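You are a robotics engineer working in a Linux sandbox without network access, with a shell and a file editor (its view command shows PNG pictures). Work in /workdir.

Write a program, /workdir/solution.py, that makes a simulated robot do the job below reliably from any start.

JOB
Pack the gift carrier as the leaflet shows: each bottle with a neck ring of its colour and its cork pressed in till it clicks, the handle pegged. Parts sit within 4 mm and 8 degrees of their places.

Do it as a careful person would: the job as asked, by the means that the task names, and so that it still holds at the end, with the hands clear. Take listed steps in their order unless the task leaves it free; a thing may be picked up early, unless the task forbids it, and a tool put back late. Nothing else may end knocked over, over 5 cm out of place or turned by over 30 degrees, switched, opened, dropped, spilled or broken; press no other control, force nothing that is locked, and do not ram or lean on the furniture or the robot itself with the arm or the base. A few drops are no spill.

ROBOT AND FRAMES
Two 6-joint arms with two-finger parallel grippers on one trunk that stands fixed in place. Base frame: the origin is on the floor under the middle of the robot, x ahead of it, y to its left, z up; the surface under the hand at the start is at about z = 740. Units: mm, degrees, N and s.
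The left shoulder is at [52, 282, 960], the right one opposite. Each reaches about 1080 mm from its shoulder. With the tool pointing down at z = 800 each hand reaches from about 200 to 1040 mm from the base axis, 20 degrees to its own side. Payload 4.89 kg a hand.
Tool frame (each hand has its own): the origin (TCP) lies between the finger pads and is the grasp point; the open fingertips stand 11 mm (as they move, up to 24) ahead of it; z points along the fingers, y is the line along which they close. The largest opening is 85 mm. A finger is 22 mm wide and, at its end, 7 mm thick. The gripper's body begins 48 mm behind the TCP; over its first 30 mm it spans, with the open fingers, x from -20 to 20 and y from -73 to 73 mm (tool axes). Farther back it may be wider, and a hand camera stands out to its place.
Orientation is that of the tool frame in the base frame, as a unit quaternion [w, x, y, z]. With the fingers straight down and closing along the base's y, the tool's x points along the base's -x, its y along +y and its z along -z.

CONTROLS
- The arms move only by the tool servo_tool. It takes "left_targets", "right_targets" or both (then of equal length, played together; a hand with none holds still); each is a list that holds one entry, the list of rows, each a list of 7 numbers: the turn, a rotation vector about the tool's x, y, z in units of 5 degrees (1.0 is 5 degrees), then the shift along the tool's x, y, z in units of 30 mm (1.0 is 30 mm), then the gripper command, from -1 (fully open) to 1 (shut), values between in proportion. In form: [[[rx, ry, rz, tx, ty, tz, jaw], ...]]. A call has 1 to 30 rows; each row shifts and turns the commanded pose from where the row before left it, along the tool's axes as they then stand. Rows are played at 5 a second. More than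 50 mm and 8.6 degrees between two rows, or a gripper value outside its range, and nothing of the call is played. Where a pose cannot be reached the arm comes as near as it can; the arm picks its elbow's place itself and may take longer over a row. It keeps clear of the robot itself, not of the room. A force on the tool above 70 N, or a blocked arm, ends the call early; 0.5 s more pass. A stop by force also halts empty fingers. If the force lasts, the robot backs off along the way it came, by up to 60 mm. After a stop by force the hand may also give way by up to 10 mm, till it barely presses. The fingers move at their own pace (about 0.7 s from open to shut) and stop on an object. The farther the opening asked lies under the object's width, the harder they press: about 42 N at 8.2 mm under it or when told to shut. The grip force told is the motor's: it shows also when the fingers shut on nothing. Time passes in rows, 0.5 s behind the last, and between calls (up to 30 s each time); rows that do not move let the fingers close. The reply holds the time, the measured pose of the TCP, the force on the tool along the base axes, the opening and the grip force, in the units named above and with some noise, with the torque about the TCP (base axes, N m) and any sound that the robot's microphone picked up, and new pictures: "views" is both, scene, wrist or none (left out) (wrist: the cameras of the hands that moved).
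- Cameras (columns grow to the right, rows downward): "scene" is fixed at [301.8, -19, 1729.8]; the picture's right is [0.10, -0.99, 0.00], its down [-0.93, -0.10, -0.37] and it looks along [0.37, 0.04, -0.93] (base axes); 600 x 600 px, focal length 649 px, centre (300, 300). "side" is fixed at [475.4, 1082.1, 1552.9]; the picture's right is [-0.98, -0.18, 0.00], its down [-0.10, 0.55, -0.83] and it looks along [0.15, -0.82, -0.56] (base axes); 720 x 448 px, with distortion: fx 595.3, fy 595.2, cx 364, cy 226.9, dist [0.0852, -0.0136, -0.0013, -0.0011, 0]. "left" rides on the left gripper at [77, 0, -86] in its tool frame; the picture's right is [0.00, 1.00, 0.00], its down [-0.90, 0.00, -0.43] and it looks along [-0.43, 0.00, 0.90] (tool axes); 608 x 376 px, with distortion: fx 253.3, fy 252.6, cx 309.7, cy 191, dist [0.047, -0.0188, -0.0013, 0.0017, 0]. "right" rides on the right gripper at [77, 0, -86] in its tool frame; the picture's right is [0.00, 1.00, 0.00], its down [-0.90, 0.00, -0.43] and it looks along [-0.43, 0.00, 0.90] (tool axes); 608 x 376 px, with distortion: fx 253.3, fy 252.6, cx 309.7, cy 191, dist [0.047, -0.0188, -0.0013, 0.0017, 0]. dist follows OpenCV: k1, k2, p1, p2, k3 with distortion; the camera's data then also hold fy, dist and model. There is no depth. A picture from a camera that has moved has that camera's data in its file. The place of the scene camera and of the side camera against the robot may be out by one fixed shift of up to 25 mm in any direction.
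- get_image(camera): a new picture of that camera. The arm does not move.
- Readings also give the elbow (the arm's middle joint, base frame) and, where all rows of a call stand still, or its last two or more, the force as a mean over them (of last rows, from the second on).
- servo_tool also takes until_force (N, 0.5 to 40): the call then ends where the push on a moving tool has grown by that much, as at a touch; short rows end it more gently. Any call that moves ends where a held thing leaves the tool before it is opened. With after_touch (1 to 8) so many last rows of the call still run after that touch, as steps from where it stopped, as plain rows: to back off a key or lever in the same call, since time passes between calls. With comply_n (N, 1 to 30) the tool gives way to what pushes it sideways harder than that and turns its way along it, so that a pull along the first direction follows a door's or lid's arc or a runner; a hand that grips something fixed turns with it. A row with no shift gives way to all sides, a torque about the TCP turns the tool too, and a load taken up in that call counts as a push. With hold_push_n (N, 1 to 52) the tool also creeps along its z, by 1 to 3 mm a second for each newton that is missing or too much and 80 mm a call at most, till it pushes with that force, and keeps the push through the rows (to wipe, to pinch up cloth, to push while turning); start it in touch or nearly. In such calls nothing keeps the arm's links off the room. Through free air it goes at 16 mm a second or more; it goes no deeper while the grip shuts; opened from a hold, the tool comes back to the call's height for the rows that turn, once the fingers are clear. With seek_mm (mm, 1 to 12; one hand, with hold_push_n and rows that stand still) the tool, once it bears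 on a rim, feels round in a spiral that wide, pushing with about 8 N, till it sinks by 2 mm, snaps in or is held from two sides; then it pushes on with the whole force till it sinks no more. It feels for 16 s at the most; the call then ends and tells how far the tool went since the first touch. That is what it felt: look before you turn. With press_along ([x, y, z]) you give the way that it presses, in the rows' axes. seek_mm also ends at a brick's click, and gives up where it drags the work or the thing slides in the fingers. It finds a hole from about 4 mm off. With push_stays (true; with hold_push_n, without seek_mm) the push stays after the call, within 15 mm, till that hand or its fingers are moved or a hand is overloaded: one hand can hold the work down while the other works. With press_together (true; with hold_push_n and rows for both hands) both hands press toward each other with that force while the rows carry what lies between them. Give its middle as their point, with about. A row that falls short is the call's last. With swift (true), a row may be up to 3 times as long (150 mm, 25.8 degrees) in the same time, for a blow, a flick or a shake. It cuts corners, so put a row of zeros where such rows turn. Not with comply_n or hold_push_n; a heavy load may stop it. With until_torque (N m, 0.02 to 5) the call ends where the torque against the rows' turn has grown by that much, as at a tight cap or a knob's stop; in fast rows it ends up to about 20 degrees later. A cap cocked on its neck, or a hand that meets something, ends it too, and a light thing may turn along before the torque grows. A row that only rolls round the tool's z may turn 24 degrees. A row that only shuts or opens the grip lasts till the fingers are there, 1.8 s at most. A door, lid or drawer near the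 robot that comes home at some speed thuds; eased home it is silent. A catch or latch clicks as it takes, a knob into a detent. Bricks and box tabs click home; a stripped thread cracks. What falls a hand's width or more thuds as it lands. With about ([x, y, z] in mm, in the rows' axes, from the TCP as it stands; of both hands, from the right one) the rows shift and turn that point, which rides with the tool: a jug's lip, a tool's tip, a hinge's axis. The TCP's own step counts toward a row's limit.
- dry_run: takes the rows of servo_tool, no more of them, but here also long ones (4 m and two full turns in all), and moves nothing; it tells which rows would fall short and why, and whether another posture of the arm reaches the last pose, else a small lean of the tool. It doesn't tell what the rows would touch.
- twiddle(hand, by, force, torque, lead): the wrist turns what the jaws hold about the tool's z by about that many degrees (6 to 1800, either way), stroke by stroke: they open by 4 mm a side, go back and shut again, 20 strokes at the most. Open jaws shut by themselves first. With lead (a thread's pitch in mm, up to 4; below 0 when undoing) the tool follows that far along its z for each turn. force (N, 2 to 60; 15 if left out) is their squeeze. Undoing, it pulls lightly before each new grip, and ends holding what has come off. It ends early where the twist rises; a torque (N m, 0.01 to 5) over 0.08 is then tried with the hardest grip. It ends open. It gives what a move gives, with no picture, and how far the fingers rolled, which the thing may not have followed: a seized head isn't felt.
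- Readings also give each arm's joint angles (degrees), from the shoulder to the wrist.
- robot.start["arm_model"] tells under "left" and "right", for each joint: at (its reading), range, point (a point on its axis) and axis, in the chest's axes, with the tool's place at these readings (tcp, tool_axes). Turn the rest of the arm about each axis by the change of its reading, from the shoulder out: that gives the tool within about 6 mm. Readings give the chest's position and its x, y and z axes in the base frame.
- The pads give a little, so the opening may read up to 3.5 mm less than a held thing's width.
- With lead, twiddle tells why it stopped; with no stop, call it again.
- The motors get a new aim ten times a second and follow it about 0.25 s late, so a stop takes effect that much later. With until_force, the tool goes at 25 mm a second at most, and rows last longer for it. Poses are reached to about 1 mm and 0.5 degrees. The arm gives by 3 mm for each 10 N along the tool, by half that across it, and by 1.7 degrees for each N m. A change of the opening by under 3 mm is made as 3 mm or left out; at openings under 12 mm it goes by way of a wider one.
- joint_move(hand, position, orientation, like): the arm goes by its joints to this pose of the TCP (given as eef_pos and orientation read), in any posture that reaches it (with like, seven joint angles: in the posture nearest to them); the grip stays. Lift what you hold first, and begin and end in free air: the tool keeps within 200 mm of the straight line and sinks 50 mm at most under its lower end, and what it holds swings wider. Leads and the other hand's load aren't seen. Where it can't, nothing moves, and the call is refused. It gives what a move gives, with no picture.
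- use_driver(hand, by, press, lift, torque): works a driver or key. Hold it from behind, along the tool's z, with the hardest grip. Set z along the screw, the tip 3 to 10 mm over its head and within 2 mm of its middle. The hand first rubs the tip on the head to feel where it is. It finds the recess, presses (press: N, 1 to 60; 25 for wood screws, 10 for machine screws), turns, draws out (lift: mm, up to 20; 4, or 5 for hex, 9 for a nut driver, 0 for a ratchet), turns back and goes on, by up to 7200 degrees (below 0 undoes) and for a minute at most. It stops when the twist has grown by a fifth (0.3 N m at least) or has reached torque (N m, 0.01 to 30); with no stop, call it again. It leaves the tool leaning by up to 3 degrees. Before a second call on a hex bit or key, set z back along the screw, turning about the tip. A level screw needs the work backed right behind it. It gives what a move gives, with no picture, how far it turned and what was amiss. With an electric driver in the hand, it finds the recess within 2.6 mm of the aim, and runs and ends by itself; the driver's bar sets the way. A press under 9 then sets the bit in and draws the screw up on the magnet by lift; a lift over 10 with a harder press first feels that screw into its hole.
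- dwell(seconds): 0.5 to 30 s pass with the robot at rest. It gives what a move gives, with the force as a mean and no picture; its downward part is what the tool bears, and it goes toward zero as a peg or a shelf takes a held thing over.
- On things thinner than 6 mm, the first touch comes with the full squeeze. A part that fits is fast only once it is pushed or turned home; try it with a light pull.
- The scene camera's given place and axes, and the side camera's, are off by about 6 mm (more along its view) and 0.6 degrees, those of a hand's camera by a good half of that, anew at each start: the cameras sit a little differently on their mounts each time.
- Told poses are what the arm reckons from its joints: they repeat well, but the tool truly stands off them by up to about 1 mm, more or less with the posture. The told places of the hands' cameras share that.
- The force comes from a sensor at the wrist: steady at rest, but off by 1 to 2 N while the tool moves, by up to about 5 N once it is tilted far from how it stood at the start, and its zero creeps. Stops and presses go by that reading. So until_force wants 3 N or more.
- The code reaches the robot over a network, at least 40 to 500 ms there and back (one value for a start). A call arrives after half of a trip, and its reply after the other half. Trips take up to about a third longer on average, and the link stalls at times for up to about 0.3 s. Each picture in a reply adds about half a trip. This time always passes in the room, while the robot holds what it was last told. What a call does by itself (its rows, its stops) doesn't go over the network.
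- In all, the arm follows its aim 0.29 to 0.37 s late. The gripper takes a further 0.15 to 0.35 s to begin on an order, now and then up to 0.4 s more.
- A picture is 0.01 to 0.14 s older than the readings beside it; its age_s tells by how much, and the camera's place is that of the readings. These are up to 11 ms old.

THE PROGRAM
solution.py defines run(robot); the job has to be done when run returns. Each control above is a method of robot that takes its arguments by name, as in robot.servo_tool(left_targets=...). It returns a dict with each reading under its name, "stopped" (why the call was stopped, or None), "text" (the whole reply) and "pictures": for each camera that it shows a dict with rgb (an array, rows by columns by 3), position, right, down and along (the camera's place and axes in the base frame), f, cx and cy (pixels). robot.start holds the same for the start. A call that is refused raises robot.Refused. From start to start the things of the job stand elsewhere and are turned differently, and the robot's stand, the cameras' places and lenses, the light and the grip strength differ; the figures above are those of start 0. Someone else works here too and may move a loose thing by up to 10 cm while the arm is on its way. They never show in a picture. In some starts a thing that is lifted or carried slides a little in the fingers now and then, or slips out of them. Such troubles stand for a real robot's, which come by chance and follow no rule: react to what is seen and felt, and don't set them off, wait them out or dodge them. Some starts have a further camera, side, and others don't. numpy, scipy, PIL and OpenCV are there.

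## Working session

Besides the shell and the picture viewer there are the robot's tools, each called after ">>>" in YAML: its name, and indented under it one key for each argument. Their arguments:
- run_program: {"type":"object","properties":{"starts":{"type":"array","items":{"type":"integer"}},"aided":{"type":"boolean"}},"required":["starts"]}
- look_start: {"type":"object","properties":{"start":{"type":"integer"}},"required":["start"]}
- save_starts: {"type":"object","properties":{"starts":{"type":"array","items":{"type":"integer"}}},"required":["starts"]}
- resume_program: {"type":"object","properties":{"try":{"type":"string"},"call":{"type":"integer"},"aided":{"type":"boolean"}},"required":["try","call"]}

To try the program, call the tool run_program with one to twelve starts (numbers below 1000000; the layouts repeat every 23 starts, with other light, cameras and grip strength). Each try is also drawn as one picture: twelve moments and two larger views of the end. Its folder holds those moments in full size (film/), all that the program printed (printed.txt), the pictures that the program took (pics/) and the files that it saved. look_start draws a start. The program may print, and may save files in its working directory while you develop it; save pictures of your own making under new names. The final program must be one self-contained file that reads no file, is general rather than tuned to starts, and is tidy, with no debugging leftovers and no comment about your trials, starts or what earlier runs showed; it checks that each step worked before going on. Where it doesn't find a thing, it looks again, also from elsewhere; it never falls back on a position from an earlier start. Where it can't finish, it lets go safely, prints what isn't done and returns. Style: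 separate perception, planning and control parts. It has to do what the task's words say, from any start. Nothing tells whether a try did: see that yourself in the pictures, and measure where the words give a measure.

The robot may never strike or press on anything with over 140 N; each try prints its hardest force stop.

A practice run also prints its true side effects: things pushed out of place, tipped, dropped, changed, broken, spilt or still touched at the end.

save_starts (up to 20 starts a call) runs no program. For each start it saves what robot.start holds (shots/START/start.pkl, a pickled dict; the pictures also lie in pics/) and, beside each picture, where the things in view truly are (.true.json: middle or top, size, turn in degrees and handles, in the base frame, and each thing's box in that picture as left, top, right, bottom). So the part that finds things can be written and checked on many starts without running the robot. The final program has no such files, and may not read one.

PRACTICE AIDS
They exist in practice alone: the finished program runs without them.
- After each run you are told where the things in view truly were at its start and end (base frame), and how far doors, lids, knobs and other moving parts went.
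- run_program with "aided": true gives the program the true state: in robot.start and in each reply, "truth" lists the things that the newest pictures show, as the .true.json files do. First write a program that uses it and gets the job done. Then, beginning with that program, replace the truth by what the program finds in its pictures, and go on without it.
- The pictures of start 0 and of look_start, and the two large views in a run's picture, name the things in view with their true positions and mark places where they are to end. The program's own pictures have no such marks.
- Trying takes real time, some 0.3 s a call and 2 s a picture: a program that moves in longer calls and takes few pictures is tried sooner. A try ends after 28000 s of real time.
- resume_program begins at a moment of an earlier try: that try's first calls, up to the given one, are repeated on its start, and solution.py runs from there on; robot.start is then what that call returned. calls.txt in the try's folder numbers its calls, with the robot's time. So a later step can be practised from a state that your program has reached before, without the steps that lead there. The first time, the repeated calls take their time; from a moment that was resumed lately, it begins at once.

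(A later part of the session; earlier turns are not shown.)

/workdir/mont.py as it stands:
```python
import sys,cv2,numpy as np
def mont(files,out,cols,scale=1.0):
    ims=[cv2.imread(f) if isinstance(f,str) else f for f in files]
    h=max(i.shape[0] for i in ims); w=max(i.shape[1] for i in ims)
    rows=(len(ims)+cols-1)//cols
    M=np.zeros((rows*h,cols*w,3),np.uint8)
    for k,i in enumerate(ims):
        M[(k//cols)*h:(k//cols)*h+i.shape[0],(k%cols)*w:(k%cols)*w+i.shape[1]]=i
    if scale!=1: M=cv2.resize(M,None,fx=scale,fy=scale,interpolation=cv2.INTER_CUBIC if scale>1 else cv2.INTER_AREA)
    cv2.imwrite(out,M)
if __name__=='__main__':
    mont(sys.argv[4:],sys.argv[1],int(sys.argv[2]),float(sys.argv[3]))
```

```bash
cd /workdir && cat src/d_planning.py
```

```text
# ======================================================================================
# Planning
# ======================================================================================

MARGINS = (1.0, 2.5, 5.0, 10.0, 16.0)
CROWDING = (np.inf, 1.0, 0.4, 0.15)
STEEPEST_TILT = 61.0
APPROACH_GAP, RELEASE_GAP = 16.0, 9.0
LOOK_HEIGHT, TRAVEL_HEIGHT = 40.0, 195.0
CEILING, LEAST_SLACK, REGRIP_COST = 1130.0, 3.0, 5.0


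class Arm:
    """What one arm can reach with its elbow up, and where its wrist and forearm then are."""
    UPPER, FORE, SIDEWAYS, WRIST, TOOL = 425.0, 392.0, 134.0, 100.0, 242.0

    def __init__(self, side):
        self.side = side
        self.shoulder = np.array([60.0, 420.0 * side, 960.0])
        self.parking = shift(440, 540 * side, 1090) @ DOWN

    def solve(self, tools):
        """For tool poses: how far the arm is from its limits, the last joint's angle, and points along the links."""
        fingers = tools[..., :3, 2]
        flange = tools[..., :3, 3] - self.TOOL * fingers
        away = flange - self.shoulder
        span = np.maximum(np.hypot(away[..., 0], away[..., 1]), self.SIDEWAYS + 1)
        bearing = np.arctan2(away[..., 1], away[..., 0]) + self.side * np.arcsin(self.SIDEWAYS / span)
        ahead = np.stack([np.cos(bearing), np.sin(bearing), np.zeros_like(bearing)], axis=-1)
        across = np.cross(UP, ahead)
        link = unit(np.cross(fingers, across))
        inner = flange - self.WRIST * link
        wrist = inner + self.side * self.SIDEWAYS * across
        length = np.linalg.norm(wrist - self.shoulder, axis=-1)
        spin = np.degrees(np.arctan2((link * tools[..., :3, 1]).sum(-1), -(link * tools[..., :3, 0]).sum(-1)))
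        slack = np.min([self.UPPER + self.FORE - length, length - 220, 3 * (172 - np.abs(spin))], axis=0)
        along = np.minimum((self.UPPER ** 2 - self.FORE ** 2 + length ** 2) / (2 * length), self.UPPER)[..., None]
        outward = unit(wrist - self.shoulder)
        elbow = self.shoulder + along * outward + np.sqrt(self.UPPER ** 2 - along ** 2) * np.cross(outward, across)
        links = [flange, inner, (inner + wrist) / 2] + [wrist + share * (elbow - wrist) for share in (0, 0.2, 0.4, 0.6)]
        return slack, -spin, np.stack(links, axis=-2)


ARMS = {"left": Arm(1), "right": Arm(-1)}


def surface_points(bodies, spacing):
    """Points all over the bodies' surfaces, their corners among them."""
    clouds = []
    for body in bodies:
        low, high = body.corners.min(axis=0), body.corners.max(axis=0)
        axes = [np.linspace(a, b, int((b - a) / spacing) + 2) for a, b in zip(low, high)]
        points = np.stack(np.meshgrid(*axes), axis=-1).reshape(-1, 3)
        depth = body.distance(points)
        clouds += [body.corners, points[(depth < 0.01) & (depth > -0.7 * spacing)]]
    return np.vstack(clouds).astype(np.float32)


@lru_cache(maxsize=None)
def hand_points(*widths):
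    """Points over the whole hand, in the tool frame, at each of these openings."""
    clouds = [surface_points(HAND_FITTINGS, 11.0)]
    for width in widths:
        bodies = gripper_shape(width).bodies
        clouds += [surface_points(bodies[:2], 4.0), surface_points(bodies[2:], 7.5)]
    return np.vstack(clouds)


class Terrain:
    """Height maps of the table with its things, each grown by one of the margins.

    What stands clear of such a map can go straight up from there, or come straight down to there.
    """
    ORIGIN, SIZE = np.array([100.0, -850.0]), np.array([1300, 1700])

    def __init__(self, things):
        self.maps = [np.full(self.SIZE, TABLE + (1.2 if margin < MARGINS[-1] else margin), np.float32)
                     for margin in MARGINS]
        for thing in things:
            for body in thing.kind.shape.solids:
                self.add(body, thing.pose)
        coarse = cv2.dilate(self.maps[0], np.ones((5, 5)))[2::5, 2::5]
        self.for_links = np.max([cv2.dilate(coarse, cv2.getStructuringElement(cv2.MORPH_ELLIPSE, (size, size))) + drop
                                 for size, drop in ((29, 25), (23, 52), (15, 68))], axis=0)

    def add(self, body, frame):
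        normals = body.normals @ frame[:3, :3].T
        corners = apply(frame, body.corners)
        slopes = np.where(np.abs(normals[:, 2]) < 1e-4, -1e-4, normals[:, 2])
        for heights, margin in zip(self.maps, MARGINS):
            low = np.clip(corners[:, :2].min(axis=0) - margin - self.ORIGIN, 0, self.SIZE).astype(int)
            high = np.clip(corners[:, :2].max(axis=0) + margin + 2 - self.ORIGIN, 0, self.SIZE).astype(int)
            spots = np.stack(np.mgrid[low[0]:high[0], low[1]:high[1]], axis=-1) + self.ORIGIN
            levels = (margin - body.offsets + normals @ frame[:3, 3] - spots @ normals[:, :2].T) / slopes
            top = np.minimum(levels[..., slopes > 0].min(axis=-1), corners[:, 2].max() + margin)
            patch = heights[low[0]:high[0], low[1]:high[1]]
            np.maximum(patch, np.where(top >= levels[..., slopes < 0].max(axis=-1), top, 0), out=patch)

    def cells(self, points, size=1):
        rows, columns = (((points[..., axis] - self.ORIGIN[axis] + 0.5) / size).astype(np.int32)
                         .clip(0, self.SIZE[axis] // size - 1) for axis in (0, 1))
        return rows * (self.SIZE[1] // size) + columns

    def depths(self, frames, points, levels):
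        """For each of these margins and each frame: how deep each of the points, which ride with it, lies."""
        frames = frames.astype(np.float32)
        placed = points @ frames[..., :3, :3].swapaxes(-1, -2) + frames[..., None, :3, 3]
        cells = self.cells(placed)
        return [self.maps[level].take(cells) - placed[..., 2] for level in levels]

    def crowding(self, frames, points):
        """A cost for each frame that grows as its points come near things; infinite where they touch."""
        counts = [(depth > 0).sum(axis=-1) for depth in self.depths(frames, points, range(len(CROWDING)))]
        cost = sum(weight * np.minimum(np.sqrt(count), 8) / 4 for weight, count in zip(CROWDING[1:], counts[1:]))
        return np.where(counts[0] > 0, np.inf, cost)

    def rise(self, frames, points, floor=0.0):
        """How far each frame has to go up till its points are well clear of everything, and this high over the table."""
        lowest = frames[..., 2, 3] + (frames[..., 2, :3].astype(np.float32) @ points.T).min(axis=-1)
        return np.maximum(self.depths(frames, points, [-1])[0].max(axis=-1), TABLE + floor - lowest).clip(0)

    def slack(self, arm, tools):
        """The arm's room to its limits at these poses; below zero also where a link would touch something."""
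        slack, _, links = arm.solve(tools)
        clear = (links[..., 2] > self.for_links.take(self.cells(links, 5))).all(axis=-1)
        apart = np.linalg.norm((links - arm.parking[:3, 3] * (1, -1, 1))[..., :2], axis=-1).min(axis=-1) > 230
        return np.where(clear & apart, slack, -1.0)


def raised(frames, heights):
    frames = np.array(frames)
    frames[..., 2, 3] += heights
    return frames


def is_above(a, b):
    """Whether the way from a to b is straight down."""
    return np.linalg.norm(a[:2] - b[:2]) < 0.3


# ---- Grips, and the legs on which a thing goes from place to place ----

@lru_cache(maxsize=None)
def grips(kind):
    """The tool poses, in the thing's frame, that hold it well, as (cost, pose), the cheapest first."""
    low, high = kind.contact.min(axis=0), kind.contact.max(axis=0)
    middle, size = (low + high) / 2, high - low
    xs = middle[0] + (np.arange(-7.5, 7.6, 2.5) if kind.is_round else np.linspace(-1, 1, 35) * (size[0] / 2 + 1))
    zs = np.arange(max(low[1] - 5, high[1] - 19), high[1] + 1, 1.5 if size[1] < 15 else 3.0)
    wanted = min(size[1] + 1, 16) * (1 if kind.is_round else 2 * PAD_HALF_WIDTH)
    steepest = 150 if len(kind.rests) > 1 else 60
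    found = []
    for tilt, x, z in itertools.product(range(-steepest, steepest + 1, 10), xs, zs):
        if abs(tilt) > 90:
            z = 2 * middle[1] - z
        tips = shift(x, 0, z) @ turn("y", tilt) @ DOWN
        on_pad = apply(inverse(tips), np.insert(kind.contact, 1, 0, axis=1))[:, ::2]
        held = on_pad[(np.abs(on_pad[:, 0]) < PAD_HALF_WIDTH - (2.5 if kind.is_round else 0)) & (on_pad[:, 1] < -0.5)]
        hold = (len(held) / wanted) ** (1 if kind.is_round else 0.6)
        if hold > 0.48 and tips_clear(kind, tips):
            tool = tips @ shift(z=-finger_tip(kind.width))
            cost = 3 * max(0.0, 1 - hold) + 10 * max(0.0, 0.7 - hold) + 1.5 * np.sin(np.radians(tilt)) ** 2
            cost += abs(held[:, 0].mean()) / 6 if kind.is_round else abs(x) / 100
            if kind is BAR and abs(x) > 20 and not in_sight(apply(inverse(tool), (-81 * np.sign(x), 0, 6))):
                cost += 4
            found.append((cost, tool))
    return sorted(found, key=lambda grip: grip[0])


def in_sight(point):
    """Whether the hand's camera sees this point of the tool's x-z plane, past the palm."""
    x, _, z = point - CAMERA_MOUNT[:3, 3]
    return -8 < np.degrees(np.arctan2(-x, z)) < 54


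def tips_clear(kind, tips):
    """Whether fingertips at this pose on a bottle's neck stay off its shoulder."""
    return kind is not BOTTLE or tips[2, 3] - PAD_HALF_WIDTH * abs(tips[2, 0]) > 96


class Station:
    """A place at which a thing is taken or left, with the tool poses that can do that there.

    way holds the thing's poses on its last stretch, the place itself last; it comes straight down to the first.
    The fingers open by gap there. With a drop, they let go that far above the place.
    """

    def __init__(self, kind, way, terrain, gap, cost=0.0, holder=None, drop=0.0):
        self.kind, self.terrain, self.gap, self.holder, self.drop = kind, terrain, gap, holder, drop
        way = [*way[:-1], raised(way[-1], drop)]
        self.way, self.cost, self.known = np.array(way), cost + (1 + drop / 4 if drop else 0), {}
        self.seats = self.way if holder is None else inverse(holder.pose) @ self.way
        self.headroom = max(LOOK_HEIGHT - self.way[0][2, 3] + self.pose[2, 3], 10.0,
                            float(terrain.rise(self.way[0], thing_points(kind))))
        self.sweep = np.array([between(a, b, share) for a, b in zip(way[:-1], way[1:]) if not is_above(a, b)
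                               for share in np.arange(0, 1, 25 / separation(a, b)[0])] + [self.pose])

    @property
    def pose(self):
        return self.way[-1]

    def present_way(self):
        """The way as it lies now that more may be known of the holder."""
        return self.seats if self.holder is None else self.holder.pose @ self.seats

    def stances(self, grip):
        """For each hand that can use this grip here: the cost, the grip as best turned on the thing, and the rise."""
        key = grip.tobytes()
            self.known[key] = self.rate(self.kind.symmetries() @ grip)

    def rate(self, choices):
        tools = self.pose @ choices
        choices = choices[(-tools[:, 2, 2] > np.cos(np.radians(STEEPEST_TILT))) & (np.abs(tools[:, 2, 1]) < 0.2)]
        if not len(choices):
            return {}
        tools, firsts = self.sweep[:, None] @ choices, self.way[0] @ choices
        ends = np.concatenate([tools, [raised(firsts, self.headroom)]])
        slacks = {name: self.terrain.slack(arm, ends).min(axis=0) for name, arm in ARMS.items()}
        near = np.max(list(slacks.values()), axis=0) > LEAST_SLACK
        if not near.any():
            return {}
        choices, tools, firsts, width = choices[near], tools[:, near], firsts[near], self.kind.width
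        costs = self.terrain.crowding(tools[-1], hand_points(width, width + self.gap))
        costs += self.terrain.crowding(tools[:-1], hand_points(width)).max(axis=0, initial=0)
        costs += 1.5 * (1 - tools[-1, :, 2, 2] ** 2) - 0.5 * tools[-1, :, 2, 0]
        lows = np.maximum(self.terrain.rise(firsts, hand_points(width, width + self.gap)), self.headroom)
        highs = np.maximum(lows, self.terrain.rise(self.way[0], thing_points(self.kind), TRAVEL_HEIGHT))
        rated = {}
        for name, arm in ARMS.items():
            low, high = (np.minimum(slacks[name][near], self.terrain.slack(arm, raised(firsts, rises)))
                         for rises in (lows, highs))
            totals = np.where(low > LEAST_SLACK, costs + 0.5 + 3 * (1 - np.clip((low + high) / 100, -0.3, 1)) ** 2, np.inf)
            best = np.argmin(totals)
            if totals[best] < np.inf:
                rated[name] = totals[best], choices[best], (highs if high[best] > LEAST_SLACK else lows)[best]
        return rated


@lru_cache(maxsize=None)
def thing_points(kind):
    return surface_points(kind.shape.solids, 6.0)


@dataclass
class Leg:
    """One hand carries the thing with one grip, given as it is turned on the thing at either end."""
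    cost: float
    hand: str
    start: Station
    end: Station
    take: np.ndarray
    leave: np.ndarray
    lift: float


def best_leg(start, end, limit=np.inf):
    best = None
    for grip_cost, grip in grips(start.kind):
        if grip_cost >= limit:
            break
        takes = start.stances(grip)
        for hand, (leave_cost, leave, _) in (end.stances(grip) if takes else {}).items():
            if hand in takes:
                take_cost, take, lift = takes[hand]
                if grip_cost + take_cost + leave_cost < limit:
                    limit = grip_cost + take_cost + leave_cost
                    best = Leg(limit, hand, start, end, take, leave, lift)
    return best


def plan_legs(start, goals, stops):
    """The cheapest chain of legs from the start to one of the goals, by way of the stops if need be."""
    best, limit = None, np.inf
    chains = {start: (0.0, [])}
    for _ in range(3):
        for (station, (cost, legs)), goal in itertools.product(chains.items(), goals):
            leg = best_leg(station, goal, limit - cost - goal.cost)
            if leg:
                best, limit = legs + [leg], cost + leg.cost + goal.cost
        longer = {}
        for station, (cost, legs) in chains.items():
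            for stop in stops() if limit > cost + REGRIP_COST + 2 else ():
                leg = best_leg(station, stop, min(limit, longer.get(stop, (np.inf,))[0]) - cost - stop.cost - 2)
                if leg:
                    longer[stop] = (cost + leg.cost + stop.cost, legs + [leg])
        chains = longer
    return best


def stopping_places(thing, scene, terrain, drop=0.0):
    """Free places at which the thing can be set down to take it anew, with another grip or the other hand."""
    kind, stations = thing.kind, []

    def add(way, holder=None, cost=0.0):
        stations.append(Station(kind, way, terrain, RELEASE_GAP, REGRIP_COST + cost, holder, drop))

    if kind in (LOWER_DIVIDER, UPPER_DIVIDER):
        for slot in (scene.rack.pose @ seat for seat in RACK_SEATS):
            if all(separation(slot, other.pose)[0] > 20 for other in scene.group(scene.rack) if other is not thing):
                add([raised(slot, 20), slot], scene.rack)
        return stations
    for board in [other for other in scene.things if other.kind is BOARD and kind in (CORK, PEG)]:
        for x, y in CORK_HOLES if kind is CORK else PEG_HOLES:
            seat = board.pose @ shift(x, y, BOARD_TOP - kind.contact[0, 1] + 0.5)
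            if terrain.depths(seat, thing_points(kind), [0])[0].max() < 20:
                add(ways_in(kind, seat)[0], board)
    for spot in free_spots(kind, scene, terrain):
        for tilt, rest in zip(kind.tilts, kind.rests):
            for yaw in kind.yaws(rest, 60) if tilt in (0, 90) else ():
                add([shift(*spot, TABLE + height) @ turn("z", yaw) @ rest for height in (16, 0)],
                    cost=3.0 if tilt == 0 and kind in (CORK, PEG) else 0.0)
    return stations


def free_spots(kind, scene, terrain):
    """Up to three roomy spots on the table that both hands reach well."""
    room = ndimage.distance_transform_edt(terrain.maps[0][::10, ::10] < TABLE + 3) * 10
    spots = np.stack(np.indices(room.shape), axis=-1) * 10.0 + terrain.ORIGIN
    farthest = np.max([np.linalg.norm(spots - arm.shoulder[:2], axis=-1) for arm in ARMS.values()], axis=0)
    merit = np.minimum(room - kind.shape.radius, 90) - 0.6 * np.abs(farthest - 680)
    edge = -scene.table.distance(np.insert(spots, 2, TABLE, axis=-1))
    merit[np.minimum(room, edge - 50) < kind.shape.radius * (0.4 if kind is BOTTLE else 1) + 22] = -np.inf
    for _ in range(3):
        spot = spots[np.unravel_index(np.argmax(merit), merit.shape)]
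        if merit.max() > -np.inf:
            yield spot
        merit[np.linalg.norm(spots - spot, axis=-1) < 110] = -np.inf


# ---- Routes through free air ----

def stretch(arm, a, b):
    """Closely spaced poses from a to b; the tool turns about the vertical the way that its last joint allows."""
    swing = wrap(heading(b[:3, 1]) - heading(a[:3, 1]))
    spins = arm.solve(np.array([a, b]))[1]
    bearings = [heading(frame[:3, 3] - arm.shoulder) for frame in (a, b)]
    swing += 360 * np.round((spins[1] - spins[0] + bearings[1] - bearings[0] - swing) / 360)
    rest = rotation_vector(inverse(a) @ turn("z", -swing) @ b)
    count = int(max(np.linalg.norm(b[:3, 3] - a[:3, 3]) / 8, abs(swing) / 3, np.linalg.norm(rest) / 2)) + 2
    shares = np.linspace(0, 1, count)[:, None]
    frames = np.tile(np.eye(4), (count, 1, 1))
    frames[:, :3, 3] = a[:3, 3] + shares * (b[:3, 3] - a[:3, 3])
    frames[:, :3, :3] = (Rotation.from_rotvec(shares * swing * UP, degrees=True).as_matrix() @ a[:3, :3]
                         @ Rotation.from_rotvec(shares * rest, degrees=True).as_matrix())
    return frames


def waypoints(arm, lows):
    """Ways between two poses to choose from: level ones, the lowest first, and then ones with a bend."""
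    for level in np.arange(780, CEILING, 20):
        yield [raised(frame, max(0.0, level - frame[2, 3])) for frame in lows]
    direct, chance = stretch(arm, *lows), np.random.default_rng(0)
    for _ in range(300):
        via = direct[int(chance.uniform(0.0, 1.0) * len(direct))].copy()
        via[:3, 3] += chance.uniform(0, 0.3) * (arm.shoulder - via[:3, 3]) + chance.uniform(-80, 80, 3)
        via[2, 3] = chance.uniform(min(frame[2, 3] for frame in lows), CEILING)
        first, last = (raised(frame, max(0.0, chance.uniform(-150, 150))) for frame in lows)
        yield [first, via, last]


def plan_route(arm, start, end, points, terrain):
    """Stretches that lead up from the start, over everything, and down to the end; None if there is no such way."""
    least = min(LEAST_SLACK, *arm.solve(np.array([start, end]))[0]) - 1
    for floor in (TRAVEL_HEIGHT, 135.0, 90.0, 50.0, 0.0):
        lows = [raised(frame, terrain.rise(frame, points, floor) + 0.1) for frame in (start, end)]
        for way in waypoints(arm, lows) if arm.solve(np.array(lows))[0].min() >= least else ():
            route = [stretch(arm, a, b) for a, b in zip([start] + way, way + [end])]
            high = np.concatenate(route[1:-1])
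            if (terrain.slack(arm, high).min() >= least and np.abs(np.diff(arm.solve(high)[1])).max() < 40
                    and terrain.rise(high, points, floor).max() <= 0):
                return [frames for frames in route if max(separation(frames[0], frames[-1])) > 0.5]
    return None


# ---- What the leaflet shows ----

PACKING_ORDER = (LOWER_DIVIDER, UPPER_DIVIDER, BOTTLE, RING, CORK, BAR, PEG)
BOTTLE_CELLS = {"red": [(-CELL, CELL), (CELL, -CELL)], "yellow": [(CELL, CELL), (-CELL, -CELL)]}
ENTRY_HEIGHTS = {LOWER_DIVIDER: 43.0, UPPER_DIVIDER: 58.0, BOTTLE: 60.0, RING: 37.0, CORK: 20.0, PEG: 22.0}
SAFE_DROPS = {BOTTLE: (0, 5), RING: (0, 6, 14), CORK: (0, 6), PEG: (0, 4, 8)}
RING_SEAT, CORK_SEAT = shift(z=89.5), shift(z=106)
BAR_SEAT = shift(z=152.6)
PEG_SEATS = [shift(66 * side, 0, -4.5) for side in SIDES]


def ways_in(kind, seat):
    """The last stretches on which a thing can reach its seat, as lists of the poses at which to look and go on."""
    if kind is LOWER_DIVIDER:
        return [[raised(seat @ turn("z", 18 * side), 130), raised(seat, ENTRY_HEIGHTS[kind]), seat] for side in SIDES]
    if kind is BAR:
        return [[seat @ shift(side * distance) for distance in (145, 128, 39, 23)] for side in SIDES]
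    return [[raised(seat, ENTRY_HEIGHTS[kind]), seat]]


def is_packed(thing):
    return isinstance(thing.holder, Thing) and (thing.holder.kind is CARRIER or is_packed(thing.holder))


def open_seats(thing, scene):
    """The places that the leaflet shows for this part and that are still free, as (holder, seat on it)."""
    carrier, bottles = scene.carrier, scene.of(BOTTLE)
    seats = {LOWER_DIVIDER: [(carrier, shift(z=CARRIER_FLOOR))],
             UPPER_DIVIDER: [(carrier, shift(z=CARRIER_FLOOR) @ turn("z", 90))],
             BOTTLE: [(carrier, shift(x, y, CARRIER_FLOOR)) for x, y in BOTTLE_CELLS.get(thing.colour, ())],
             RING: [(bottle, RING_SEAT) for bottle in bottles if bottle.colour == thing.colour],
             CORK: [(bottle, CORK_SEAT) for bottle in bottles],
             BAR: [(carrier, BAR_SEAT)],
             PEG: [(scene.of(BAR)[0], seat) for seat in PEG_SEATS]}[thing.kind]
    taken = [other.pose for other in scene.of(thing.kind) if is_packed(other)]
    return [(holder, seat) for holder, seat in seats
            if all(separation(holder.pose @ seat, frame)[0] > 20 for frame in taken)]


def goals_for(thing, scene, terrain):
    return [Station(thing.kind, way, terrain, RELEASE_GAP, holder=holder, drop=drop)
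            for drop in SAFE_DROPS.get(thing.kind, [0]) for holder, seat in open_seats(thing, scene)
            for way in ways_in(thing.kind, holder.pose @ seat)]


def plan_packing(thing, scene):
    """The legs that bring a part from where it is to one of its places in the carrier; None if there are none."""
    terrain = Terrain(scene.without(thing))
    start = Station(thing.kind, [thing.pose], terrain, APPROACH_GAP)
    return plan_legs(start, goals_for(thing, scene, terrain), lru_cache(lambda: stopping_places(thing, scene, terrain)))


def plan_leaving(thing, scene, may_pack=True):
    """For a part in a hand, gripped as it is: the leg to its place in the carrier, or else to a stopping place."""
    terrain, hand, grip, legs = Terrain(scene.without(thing)), thing.holder.name, inverse(thing.seat), []
    stations = [station for drop in (0, 5, 10) for station in stopping_places(thing, scene, terrain, drop)]
    for station in stations + (goals_for(thing, scene, terrain) if may_pack else []):
        for cost, leave, _ in filter(None, [station.stances(grip).get(hand)]):
            legs.append(Leg(cost + 2 * station.cost, hand, None, station, grip, leave, 0.0))
    return min(legs, key=lambda leg: leg.cost, default=None)


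def plan_centring(bar, scene):
    """The leg that slides the bar, which rests in both slots, to their middle."""
    terrain = Terrain(scene.without(bar))
    seat = min(scene.carrier.pose @ BAR_SEAT @ BAR.symmetries(), key=lambda frame: separation(frame, bar.pose)[1])
    start, end = (Station(BAR, [frame], terrain, APPROACH_GAP, holder=scene.carrier) for frame in (bar.pose, seat))
    return best_leg(start, end)


def plan_pressing(thing, scene):
    """The hand, and its pose in the thing's frame, that puts shut fingertips on the middle of the thing's top."""
    station = Station(replace(thing.kind, width=0.0), [thing.pose], Terrain(scene.without(thing)), 0.0)
    top, options = thing.kind.shape.corners[:, 2].max(), []
    for tilt in range(-40, 41, 10):
        tool = shift(z=top) @ turn("y", tilt) @ DOWN @ shift(np.sign(tilt) * (PAD_HALF_WIDTH - 1), 0, -finger_tip(0))
        options += [(cost + abs(tilt) / 30, hand, choice) for hand, (cost, choice, _) in station.stances(tool).items()]
    return min(options, key=lambda option: option[0])[1:] if options else None
```

```bash
cd /workdir && cat src/e_control.py src/f_job.py
```

```text
# ======================================================================================
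# Control
# ======================================================================================

FULL_OPENING = 85.0


class Setback(Exception):
    """A step did not go as planned; the job goes on from what is known now."""


class Hand:
    """One arm with its gripper and camera. The servo's rows are steps, so the commanded pose is kept here."""

    def __init__(self, robot, name):
        self.robot, self.name, self.arm, self.camera = robot, name, ARMS[name], None
        self.read(robot.start)
        self.aim, self.opening = self.pose, min(self.width, FULL_OPENING)

    def read(self, reply):
        w, x, y, z = reply[f"{self.name}_orientation"]
        rotation = Rotation.from_quat([x, y, z, w])
        self.picture = (reply.get("pictures") or {}).get(self.name)
        if self.picture:
            axes = np.array([self.picture[axis] for axis in ("right", "down", "along")], float).T
            rotation = Rotation.from_matrix(axes @ CAMERA_MOUNT[:3, :3].T)
        self.pose = pose(reply[f"{self.name}_eef_pos"], rotation.as_matrix())
        self.width = reply[f"{self.name}_gripper_width"]
        self.force = np.array(reply.get(f"{self.name}_mean force", reply[f"{self.name}_ft_force"]), float)
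        self.stopped, self.text = reply["stopped"], reply["text"]

    def play(self, frames, views="none", **options):
        """Sends the hand through these poses, a row for each. Returns whether something stopped it."""
        for first in range(0, len(frames), 30):
            path, jaw = [self.aim, *frames[first:first + 30]], float(1 - 2 * self.opening / FULL_OPENING)
            steps = [inverse(a) @ b for a, b in zip(path[:-1], path[1:])]
            rows = [[*(rotation_vector(step) / 5).tolist(), *(step[:3, 3] / 30).tolist(), jaw] for step in steps]
            self.read(self.robot.servo_tool(**{f"{self.name}_targets": [rows]}, views=views, **options))
            self.aim = self.halted_on(path) if self.stopped else path[-1]
            distance, angle = separation(self.aim, self.pose)
            if "hold_push_n" in options or distance > 4 or angle > 2:
                self.aim = self.pose
            if self.stopped:
                return True
        return False

    def halted_on(self, path):
        """The commanded pose after a stop: on the line of the row that was stopped, as far as the tool got."""
        row = re.search(r"row (\d+)", self.stopped)
        if not row or not 0 < int(row[1]) < len(path):
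            return self.pose
        a, b = path[int(row[1]) - 1], path[int(row[1])]
        line = b[:3, 3] - a[:3, 3]
        return between(a, b, (self.pose[:3, 3] - a[:3, 3]) @ line / max(line @ line, 0.25))

    def follow(self, frames, step, eased=False, **options):
        """Moves along these poses by rows of at most this length."""
        frames = np.array([self.aim, *frames])
        turns = Rotation.from_matrix(frames[:, :3, :3])
        gaps = np.maximum(np.linalg.norm(np.diff(frames[:, :3, 3], axis=0), axis=1) / step,
                          np.degrees((turns[:-1].inv() * turns[1:]).magnitude()) / min(step, 7.5))
        marks = np.concatenate([[0], np.cumsum(gaps + 1e-6)])
        shares = np.linspace(0, 1, int(marks[-1] * (1.6 if eased else 1)) + 2)[1:]
        samples = marks[-1] * ((1 - np.cos(np.pi * shares)) / 2 if eased else shares)
        positions = np.stack([np.interp(samples, marks, frames[:, axis, 3]) for axis in range(3)], axis=1)
        return self.play([pose(*both) for both in zip(positions, Slerp(marks, turns)(samples).as_matrix())], **options)

    def settle(self):
        """In free air, takes the difference between commanded and reached pose beyond the servo's play as drift."""
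        offset = self.pose[:3, 3] - self.aim[:3, 3]
        twist = Rotation.from_matrix(self.pose[:3, :3] @ self.aim[:3, :3].T).as_rotvec(degrees=True)
        drift = nudge(np.concatenate([offset - offset.clip(-0.5, 0.5), twist - twist.clip(-0.25, 0.25)]))
        self.aim = pose(self.aim[:3, 3] + drift[:3, 3], drift[:3, :3] @ self.aim[:3, :3])

    def fly(self, frames, step=45.0):
        """A move through free air."""
        if self.follow(frames, step, eased=True):
            raise Setback(f"the {self.name} hand was stopped on its way: {self.stopped}")
        self.settle()

    def feel(self, frame, force=4.0, step=4.0):
        """Moves straight to the pose unless it touches something first. Returns whether it did."""
        return self.follow([frame], step, until_force=force)

    def set_opening(self, width, rows=1):
        self.opening = float(np.clip(width, 0, FULL_OPENING))
        self.play([self.aim] * rows)

    def look(self):
        self.play([self.aim], views="wrist")
        self.camera = self.camera or Camera(self.picture)
        return View(self.camera, self.picture["rgb"], self.pose, self.width)


# ======================================================================================
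# The job
# ======================================================================================

SURVEY = [(480, 380, 15), (720, 400, 20), (850, 270, 0), (780, 230, -80), (780, 70, -15), (620, 60, 70), (520, 70, -10)]
SURVEY_HEIGHT = 1040.0


def probes(kind):
    """Offsets (x, y in the part's frame) at which to try a seat, the likeliest first."""
    if kind.is_round:
        return [(0, 0)] + [(radius * np.cos(angle), radius * np.sin(angle)) for radius, count in ((2, 6), (3.8, 10))
                           for angle in np.arange(count) * 2 * np.pi / count]
    offsets = itertools.product(np.arange(-2.4, 2.5, 0.8), (-1.0, 0.0, 1.0))
    return sorted(offsets, key=lambda offset: np.hypot(offset[0], 1.7 * offset[1]))


class Job:
    def __init__(self, robot):
        self.hands = {name: Hand(robot, name) for name in ARMS}
        self.scene = Scene()

    # ---- Getting about and looking ----

    def held_by(self, hand):
        return next((thing for thing in self.scene.things if thing.holder is hand), None)

    def move(self, hand, goal):
        if max(separation(hand.aim, goal)) < 2:
            return
        load, points = self.held_by(hand), hand_points(round(hand.width))
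        if load:
            points = np.vstack([points, apply(load.seat, thing_points(load.kind))])
        route = plan_route(hand.arm, hand.aim, goal, points, Terrain(self.scene.without(load)))
        if route is None:
            raise Setback(f"there is no route for the {hand.name} hand")
        for frames in route:
            hand.fly(frames)

    def go(self, hand, goal):
        for other in self.hands.values():
            if other is not hand:
                self.move(other, other.arm.parking)
        self.move(hand, goal)

    def viewpoints(self):
        return [(hand, shift(x, y * hand.arm.side, SURVEY_HEIGHT) @ turn("z", yaw * hand.arm.side) @ DOWN)
                for hand in self.hands.values() for x, y, yaw in SURVEY if not self.held_by(hand)]

    def look_from(self, hand, frame):
        self.go(hand, frame)
        if hand.opening < FULL_OPENING:
            hand.set_opening(FULL_OPENING)
        return hand.look()

    def survey(self):
        for hand in self.hands.values():
            hand.fly([raised(hand.aim, max(0.0, SURVEY_HEIGHT + 20 - hand.aim[2, 3])), hand.arm.parking])
        views = [self.look_from(*viewpoint) for viewpoint in self.viewpoints()]
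        self.scene.first_survey(views)
        self.scene.tell_dividers_apart(views)

    def find_missing(self):
        views, spot = [], self.scene.last_seen
        for viewpoint in sorted(self.viewpoints(), key=lambda entry: np.linalg.norm(entry[1][:3, 3] - spot)):
            views.append(self.look_from(*viewpoint))
            self.scene.review(views[-1])
            if len(views) % 2 and len(views) > 1:
                self.scene.search(views)
                if not self.scene.missing:
                    return

    def watch(self, thing, view):
        """Fits a thing anew in a view; it is a setback if the thing is gone or has moved far."""
        root, before = thing, thing.pose
        while root.holder is not None:
            root = root.holder
        if not self.scene.refit(thing, view):
            self.scene.forget(root)
            raise Setback(f"the {root} is not where it was")
        distance, angle = separation(before, thing.pose)
        if distance > 8 or angle > 10:
            raise Setback(f"the {root} has moved")

    # ---- Taking a part ----

    def take(self, thing, leg):
        hand, width = self.hands[leg.hand], thing.kind.width
        self.go(hand, raised(thing.pose @ leg.take, leg.lift))
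        hand.set_opening(width + APPROACH_GAP)
        view = hand.look()
        self.watch(thing, view)
        self.scene.review(view)
        hand.fly([raised(thing.pose @ leg.take, height) for height in (leg.lift, LOOK_HEIGHT)])
        self.watch(thing, hand.look())
        tool = thing.pose @ leg.take
        hand.fly([raised(tool, LOOK_HEIGHT - 5)])
        if hand.feel(tool):
            if hand.pose[2, 3] > tool[2, 3] + 3:
                raise Setback(f"the fingers met something on the way to the {thing}")
            hand.fly([raised(hand.aim, 1)])
        hand.set_opening(0)
        if abs(hand.width - width) > max(2.0, 0.15 * width):
            hand.set_opening(width + APPROACH_GAP)
            raise Setback(f"the fingers missed the {thing}")
        seat, planned = inverse(hand.pose) @ thing.pose, inverse(leg.take)
        thing.holder, thing.seat = hand, nudge((0, 0, 0, 0, rotation_vector(seat @ leg.take)[1], 0)) @ planned
        thing.seat[[0, 2], 3] += (apply(seat, thing.kind.shape.middle) - apply(thing.seat, thing.kind.shape.middle))[::2]
        hand.fly([raised(hand.aim, 20)], 8)

    def check_grip(self, thing):
        hand = thing.holder
        if hand.width < 0.6 * thing.kind.width:
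            self.scene.forget(thing)
            raise Setback(f"the {thing} has slipped out of the fingers")

    # ---- Leaving a part ----

    def sight(self, thing, station):
        """Looks how the part sits in the hand and where its place is. Returns the tool's poses for the way there."""
        view = thing.holder.look()
        self.check_grip(thing)
        self.scene.fit_in_hand(thing, view)
        if station.holder:
            self.watch(station.holder, view)
        return station.present_way() @ inverse(thing.seat)

    def leave(self, thing, leg):
        hand, station = thing.holder, leg.end
        rise = station.stances(leg.leave)[hand.name][2]
        thing.seat = thing.seat @ leg.take @ inverse(leg.leave)
        self.go(hand, raised(station.way[0] @ inverse(thing.seat), rise))
        tools = self.sight(thing, station)
        hand.fly([raised(tools[0], rise), raised(tools[0], min(rise, station.headroom))])
        for stage in range(len(tools) - 1):
            if hand.feel(tools[stage], step=5 if stage == 0 else 3):
                raise Setback(f"the {thing} met something on the way to its place")
            tools = self.sight(thing, station)
            hand.fly([tools[stage]], 2)
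        if is_above(station.way[-2], station.pose):
            self.lower(thing, station)
        else:
            hand.feel(tools[-1], step=2)
        if thing.kind is CORK and station.holder and station.holder.kind is BOTTLE:
            hand.play([hand.aim] * 15, hold_push_n=50, press_along=(-hand.aim[2, :3]).tolist())
        self.reached = inverse(station.present_way()[-1]) @ thing.pose
        self.release(thing, station)

    def lower(self, thing, station):
        """Lowers a part into its seat; where it lands on an edge, it is lifted and tried a little aside."""
        hand, (above, seat) = thing.holder, station.present_way()[-2:]
        height = above[2, 3] - seat[2, 3]
        tolerance = min(12.0, 0.4 * height)
        for offset in probes(thing.kind):
            tool = seat @ shift(*offset) @ inverse(thing.seat)
            if any(offset):
                hand.fly([raised(hand.aim, 2.5), raised(tool, hand.aim[2, 3] + 2.5 - tool[2, 3])], 3)
            hand.feel(raised(tool, -3), step=1.5)
            self.check_grip(thing)
            if thing.pose[2, 3] - seat[2, 3] < tolerance:
                return
        raise Setback(f"the {thing} does not go into its place")

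    def release(self, thing, station):
        hand, seat = thing.holder, station.present_way()[-1]
        offset = thing.pose[:3, 3] - seat[:3, 3]
        hand.set_opening(thing.kind.width + RELEASE_GAP)
        thing.put(moved(seat, offset.clip(-1.5, 1.5) * (1, 1, 0)), station.holder)
        hand.fly([raised(hand.aim, LOOK_HEIGHT)], 15)
        self.scene.refit(thing, hand.look())

    # ---- The steps of the leaflet ----

    def advance(self, waiting):
        """Carries one of the waiting parts one leg farther."""
        if self.scene.missing:
            self.find_missing()
        for thing in waiting:
            if isinstance(thing.holder, Hand):
                self.check_grip(thing)
                leg = plan_leaving(thing, self.scene)
                if leg is None:
                    raise Setback(f"there is no place for the {thing}")
                return self.leave(thing, leg)
        for thing in waiting:
            legs = thing.is_found and plan_packing(thing, self.scene)
            if legs:
                self.take(thing, legs[0])
                return self.leave(thing, legs[0])
        raise Setback(f"the {waiting[0]} cannot be reached")

    def pack(self, kind):
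        """Packs all the parts of a kind. Returns whether that worked."""
        for _ in range(3 + 3 * len(self.scene.of(kind))):
            waiting = [thing for thing in self.scene.of(kind) if not is_packed(thing)]
            if not waiting:
                return True
            try:
                self.advance(waiting)
            except Setback as setback:
                print(f"Setback: {setback}.")
        return False


def run(robot):
    job = Job(robot)
    job.survey()
    for kind in PACKING_ORDER:
        if not job.pack(kind):
            break
    for hand in job.hands.values():
        job.move(hand, hand.arm.parking)
```

```bash
cd /workdir && cat mk.sh dev/debug.py lib.py sh.py; ls; ls dev runs
```

```text
cat src/[a-f]_*.py dev/debug.py $1 > solution.py && python3 -m py_compile solution.py

# ---- debug wrapper (not part of the solution) ----
import pickle,sys,traceback,time as _time,builtins
np.set_printoptions(precision=1,suppress=True,linewidth=200)
LOG=[]; JOB=[]; NCALL=[0]; LINES=[]; SHORT=[]; LAST=[None]; MAXSET=6
def say(*a): LINES.append(' '.join(str(x) for x in a))
def print(*a,**k):
    say('>>>',*a); SHORT.append(f'[{NCALL[0]-2}] '+' '.join(str(x) for x in a))
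    if len(SHORT)>MAXSET: raise RuntimeError('too many setbacks')
def six(T): return np.concatenate([T[:3,3],rotation_vector(T)])
def snap():
    if not JOB: return None
    sc=JOB[0].scene
    return [(None if t.seat is None else t.seat.copy(), None if t.holder is None else t.holder.name if isinstance(t.holder,Hand) else sc.inventory.index(t.holder)) for t in sc.inventory]
def _wrap(cls,name,after=None,before=None):
    if not hasattr(cls,name): return
    f=getattr(cls,name)
    def g(self,*a,**k):
        c=before(self,*a,**k) if before else None
        r=f(self,*a,**k)
        if after: after(self,r,c,*a,**k)
        return r
    setattr(cls,name,g)
_wrap(Job,'__init__',lambda s,r,c,*a:JOB.append(s))
def _read(s,r,c,reply):
    NCALL[0]+=1; s.torque=np.array(reply[s.name+'_ft_torque']); s.reply=LAST[0]=reply
    extra=[l for l in reply['text'].split('\n') if not l.startswith(('left','right','time_s','chest','stopped in row'))]
    st=reply['stopped']
    if NCALL[0]>2 and ((st and 'as was asked' not in st) or any(w in reply['text'].lower() for w in ('sound','click','thud','heard'))): say('      !',NCALL[0]-2,st and st[:150],'|',' '.join(extra)[:300],[k for k in reply if not k.startswith(('left','right','chest'))] if 'KEYS' in globals() else '')
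_wrap(Hand,'read',_read)
def _look(s,v,c):
    v.index=len(LOG); v.truth=s.reply.get('truth')
    LOG.append(dict(hand=s.name,pic=s.picture,tool=v.tool,width=s.width,mount=s.camera.mount.copy(),state=snap(),call=NCALL[0]-2,truth=v.truth,poses={n:h.pose for n,h in JOB[0].hands.items()}))
_wrap(Hand,'look',_look)
def _err(t,v):
    if not v.truth or not t.is_found: return ''
    key={'handle bar':'bar','slot-up divider':'divider','slot-down divider':'divider'}.get(t.kind.name,t.kind.name)
    U=[u for u in v.truth if key in u['name'] and (key!='bottle' or 'carrier' not in u['name'])]
    if not U: return ''
    u=min(U,key=lambda u:np.linalg.norm(u['centre']-t.middle)); d=t.middle-u['centre']
    return '' if np.linalg.norm(d)>40 else f'ERR{d} tilt {u["tilt"]}/{np.degrees(np.arccos(min(1,abs(t.pose[2,2])))):.1f}'
_wrap(Hand,'feel',lambda s,r,c,T,*a,**k:say('    feel',NCALL[0]-2,'HIT' if r else 'free',s.pose[:3,3]-T[:3,3],'F',s.force,'M',(s.torque*1000).round().astype(int)))
_wrap(Hand,'set_opening',lambda s,r,c,*a,**k:say('    open',round(s.opening),s.width,'grip',s.reply[s.name+'_finger_force'],'F',s.force) if s.opening==0 else None)
def _delta(t,c): 
    P=t.pose; return np.concatenate([t.middle-apply(c,t.kind.shape.middle),rotation_vector(P@inverse(c))])
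_wrap(Scene,'refit',lambda s,r,c,t,v,*a,**k:say(f'    v{v.index} {t.kind.name} {"ok" if r else "GONE"}',_delta(t,c),'e%.2f'%s.edges,'m%.2f'%s.match[0] if t.holder is None else '',_err(t,v)),lambda s,t,*a,**k:t.pose.copy())
_wrap(Scene,'fit_in_hand',lambda s,r,c,t,v,*a,**k:say(f'    v{v.index} hand','SLID' if r else '',six(t.seat@inverse(c)),'e%.2f alt %.2f'%s.slide[:2],six(s.slide[2])[[0,2,4]],'w',t.holder.width,'F',t.holder.force,_err(t,v)),lambda s,t,*a,**k:t.seat.copy())
def _tl(T): return '%+.0f/%.0f'%(np.degrees(np.arcsin(T[2,0])),heading(-T[:3,0]))
_wrap(Job,'take',None,lambda s,t,l:say(f'TAKE {t} {t.pose[:3,3]} call {NCALL[0]-2} t{LAST[0]["time_s"]:.0f} {l.hand} c{l.cost:.1f} {_tl(l.start.pose@l.take)}>{_tl(l.end.pose@l.leave)} tip',apply(l.leave,[0,0,finger_tip(t.kind.width)])))
_wrap(Job,'leave',None,lambda s,t,l:say(f'  LEAVE {l.end.pose[:3,3]} on {l.end.holder} call {NCALL[0]-2}'))
_wrap(Job,'release',None,lambda s,t,st:say('  reached',six(inverse(st.present_way()[-1])@t.pose),'F',t.holder.force))
_run=run
def run(robot):
    try: _run(robot)
    except Exception as e: say(traceback.format_exc()); SHORT.append(repr(e)[:200])
    open('log.txt','w').write('\n'.join(LINES)+'\n')
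    builtins.print(' '.join(SHORT)[:500], '| packed', sum(is_packed(t) for t in JOB[0].scene.inventory))
    pickle.dump((LOG,snap()),open('log.pkl','wb'))
import glob,pickle,sys,time,os
for _f in sorted(glob.glob('/workdir/src/[a-f]_*.py')): exec(compile(open(_f).read(),_f,'exec'))
from mont import mont
np.set_printoptions(precision=2,suppress=True,linewidth=200)
def mkviews(V):
    cams={}; out=[]
    for v in V:
        h=v['hand']; p=v['pic']
        if h not in cams: cams[h]=Camera(p)
        R=Rotation.from_matrix(np.array([p['right'],p['down'],p['along']],float).T@CAMERA_MOUNT[:3,:3].T).as_matrix()
        w=View(cams[h],p['rgb'],pose(v['st'][h+'_eef_pos'],R),v['st'][h+'_gripper_width']); w.hand=h; w.tag=v['tag']; out.append(w)
    return out,cams
def draw(view,things,k=2,crop=None,gamma=1.0):
    im=cv2.resize((255*(view.image[...,::-1].clip(0,255)/255)**gamma).astype(np.uint8),None,fx=k,fy=k,interpolation=cv2.INTER_CUBIC)
    for t in things:
        for u in view.project(view.edges(t,things)[0]): 
            cv2.circle(im,tuple(np.round((u+.5)*k-.5).astype(int)),0 if k<3 else 1,(0,255,0),-1)
    if crop is not None:
        u=view.project(np.array(crop[0],float)); im=cv2.getRectSubPix(im,(int(crop[1]*k),int(crop[1]*k)),tuple(map(float,(u+.5)*k)))
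    return im
class FakeHand:
    def __init__(s,name,p): s.name,s.pose=name,p
def restore(state,poses):
    sc=Scene(); H={n:FakeHand(n,p) for n,p in poses.items()}
    for t,(seat,h) in zip(sc.inventory,state): t.seat=seat; t.holder=None if h is None else H[h] if isinstance(h,str) else sc.inventory[h]
    sc.table=box((380,1250),(-650,750),(0,2000)); return sc
class Run:
    def __init__(s,name):
        s.log,s.end=pickle.load(open(f'runs/{name}/log.pkl','rb')); s.cams={}
        for e in s.log: s.cams.setdefault(e['hand'],Camera(e['pic']))
        for e in s.log: s.cams[e['hand']].mount=e['mount']
    def view(s,i):
        e=s.log[i]; v=View(s.cams[e['hand']],e['pic']['rgb'],e['tool'],e['width']); v.index=i; return v
    def scene(s,i,after=False):
        "state when picture i was taken, or (after) when the next was"
        e=s.log[i]; return restore((s.log[i+1]['state'] if i+1<len(s.log) else s.end) if after else e['state'],e['poses'])
def show(name,idx,k=1.5,cols=2,out='v/a.png',box=None,after=True,dots=True):
    r=Run(name); o=[]
    for i in idx:
        im=draw(r.view(i),r.scene(i,after).things if dots else [],k,gamma=.8)
        if box: im=im[int(box[1]*k):int(box[3]*k),int(box[0]*k):int(box[2]*k)].copy()
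        cv2.putText(im,str(i),(5,20),0,.7,(0,255,255),2); o.append(im)
    mont(o,out,cols)
from lib import *
import argparse
a=argparse.ArgumentParser(); a.add_argument('run'); a.add_argument('idx',type=int,nargs='+'); a.add_argument('-k',type=float,default=2); a.add_argument('-c',type=int,default=3)
a.add_argument('-b',default='154,20,454,320'); a.add_argument('-n',action='store_true'); a.add_argument('-p',action='store_true'); a=a.parse_args()
r=a.run if '_' in a.run and 'start' in a.run else '%03d_start%d'%tuple(map(int,a.run.split('_')))
show(r,a.idx,a.k,a.c,box=[int(x) for x in a.b.split(',')] if a.b!='all' else None,dots=not a.n,after=not a.p)
__pycache__
dev
lib.py
mk.sh
mont.py
pics
plan_all.txt
runs
scenes
scenes_old
sh.py
shots
solution.py
src
src_013
start0
t1.py
t10.py
t11.py
t12.py
t13.py
t14.py
t15.py
t16.py
t17.py
t18.py
t19.py
t2.py
t20.py
t21.py
t3.py
t4.py
t5.py
t6.py
t7.py
t8.py
t9.py
tr.py
v
vl.py
dev:
base.py
debug.py
e1.py
e2.py
e3.py
e4.py
e5.py
e6.py
first.py
survey.py

runs:
003_start0
004_start0
005_start0
006_start0
007_start0
007_start2
007_start3
007_start4
007_start5
007_start7
008_start5
009_start1
009_start13
009_start14
009_start15
009_start17
009_start18
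009_start19
009_start20
010_start10
010_start11
010_start12
010_start16
010_start21
010_start22
010_start6
010_start8
010_start9
011_start1
011_start20
012_start1
012_start20
013_start1
013_start15
013_start18
013_start20
```

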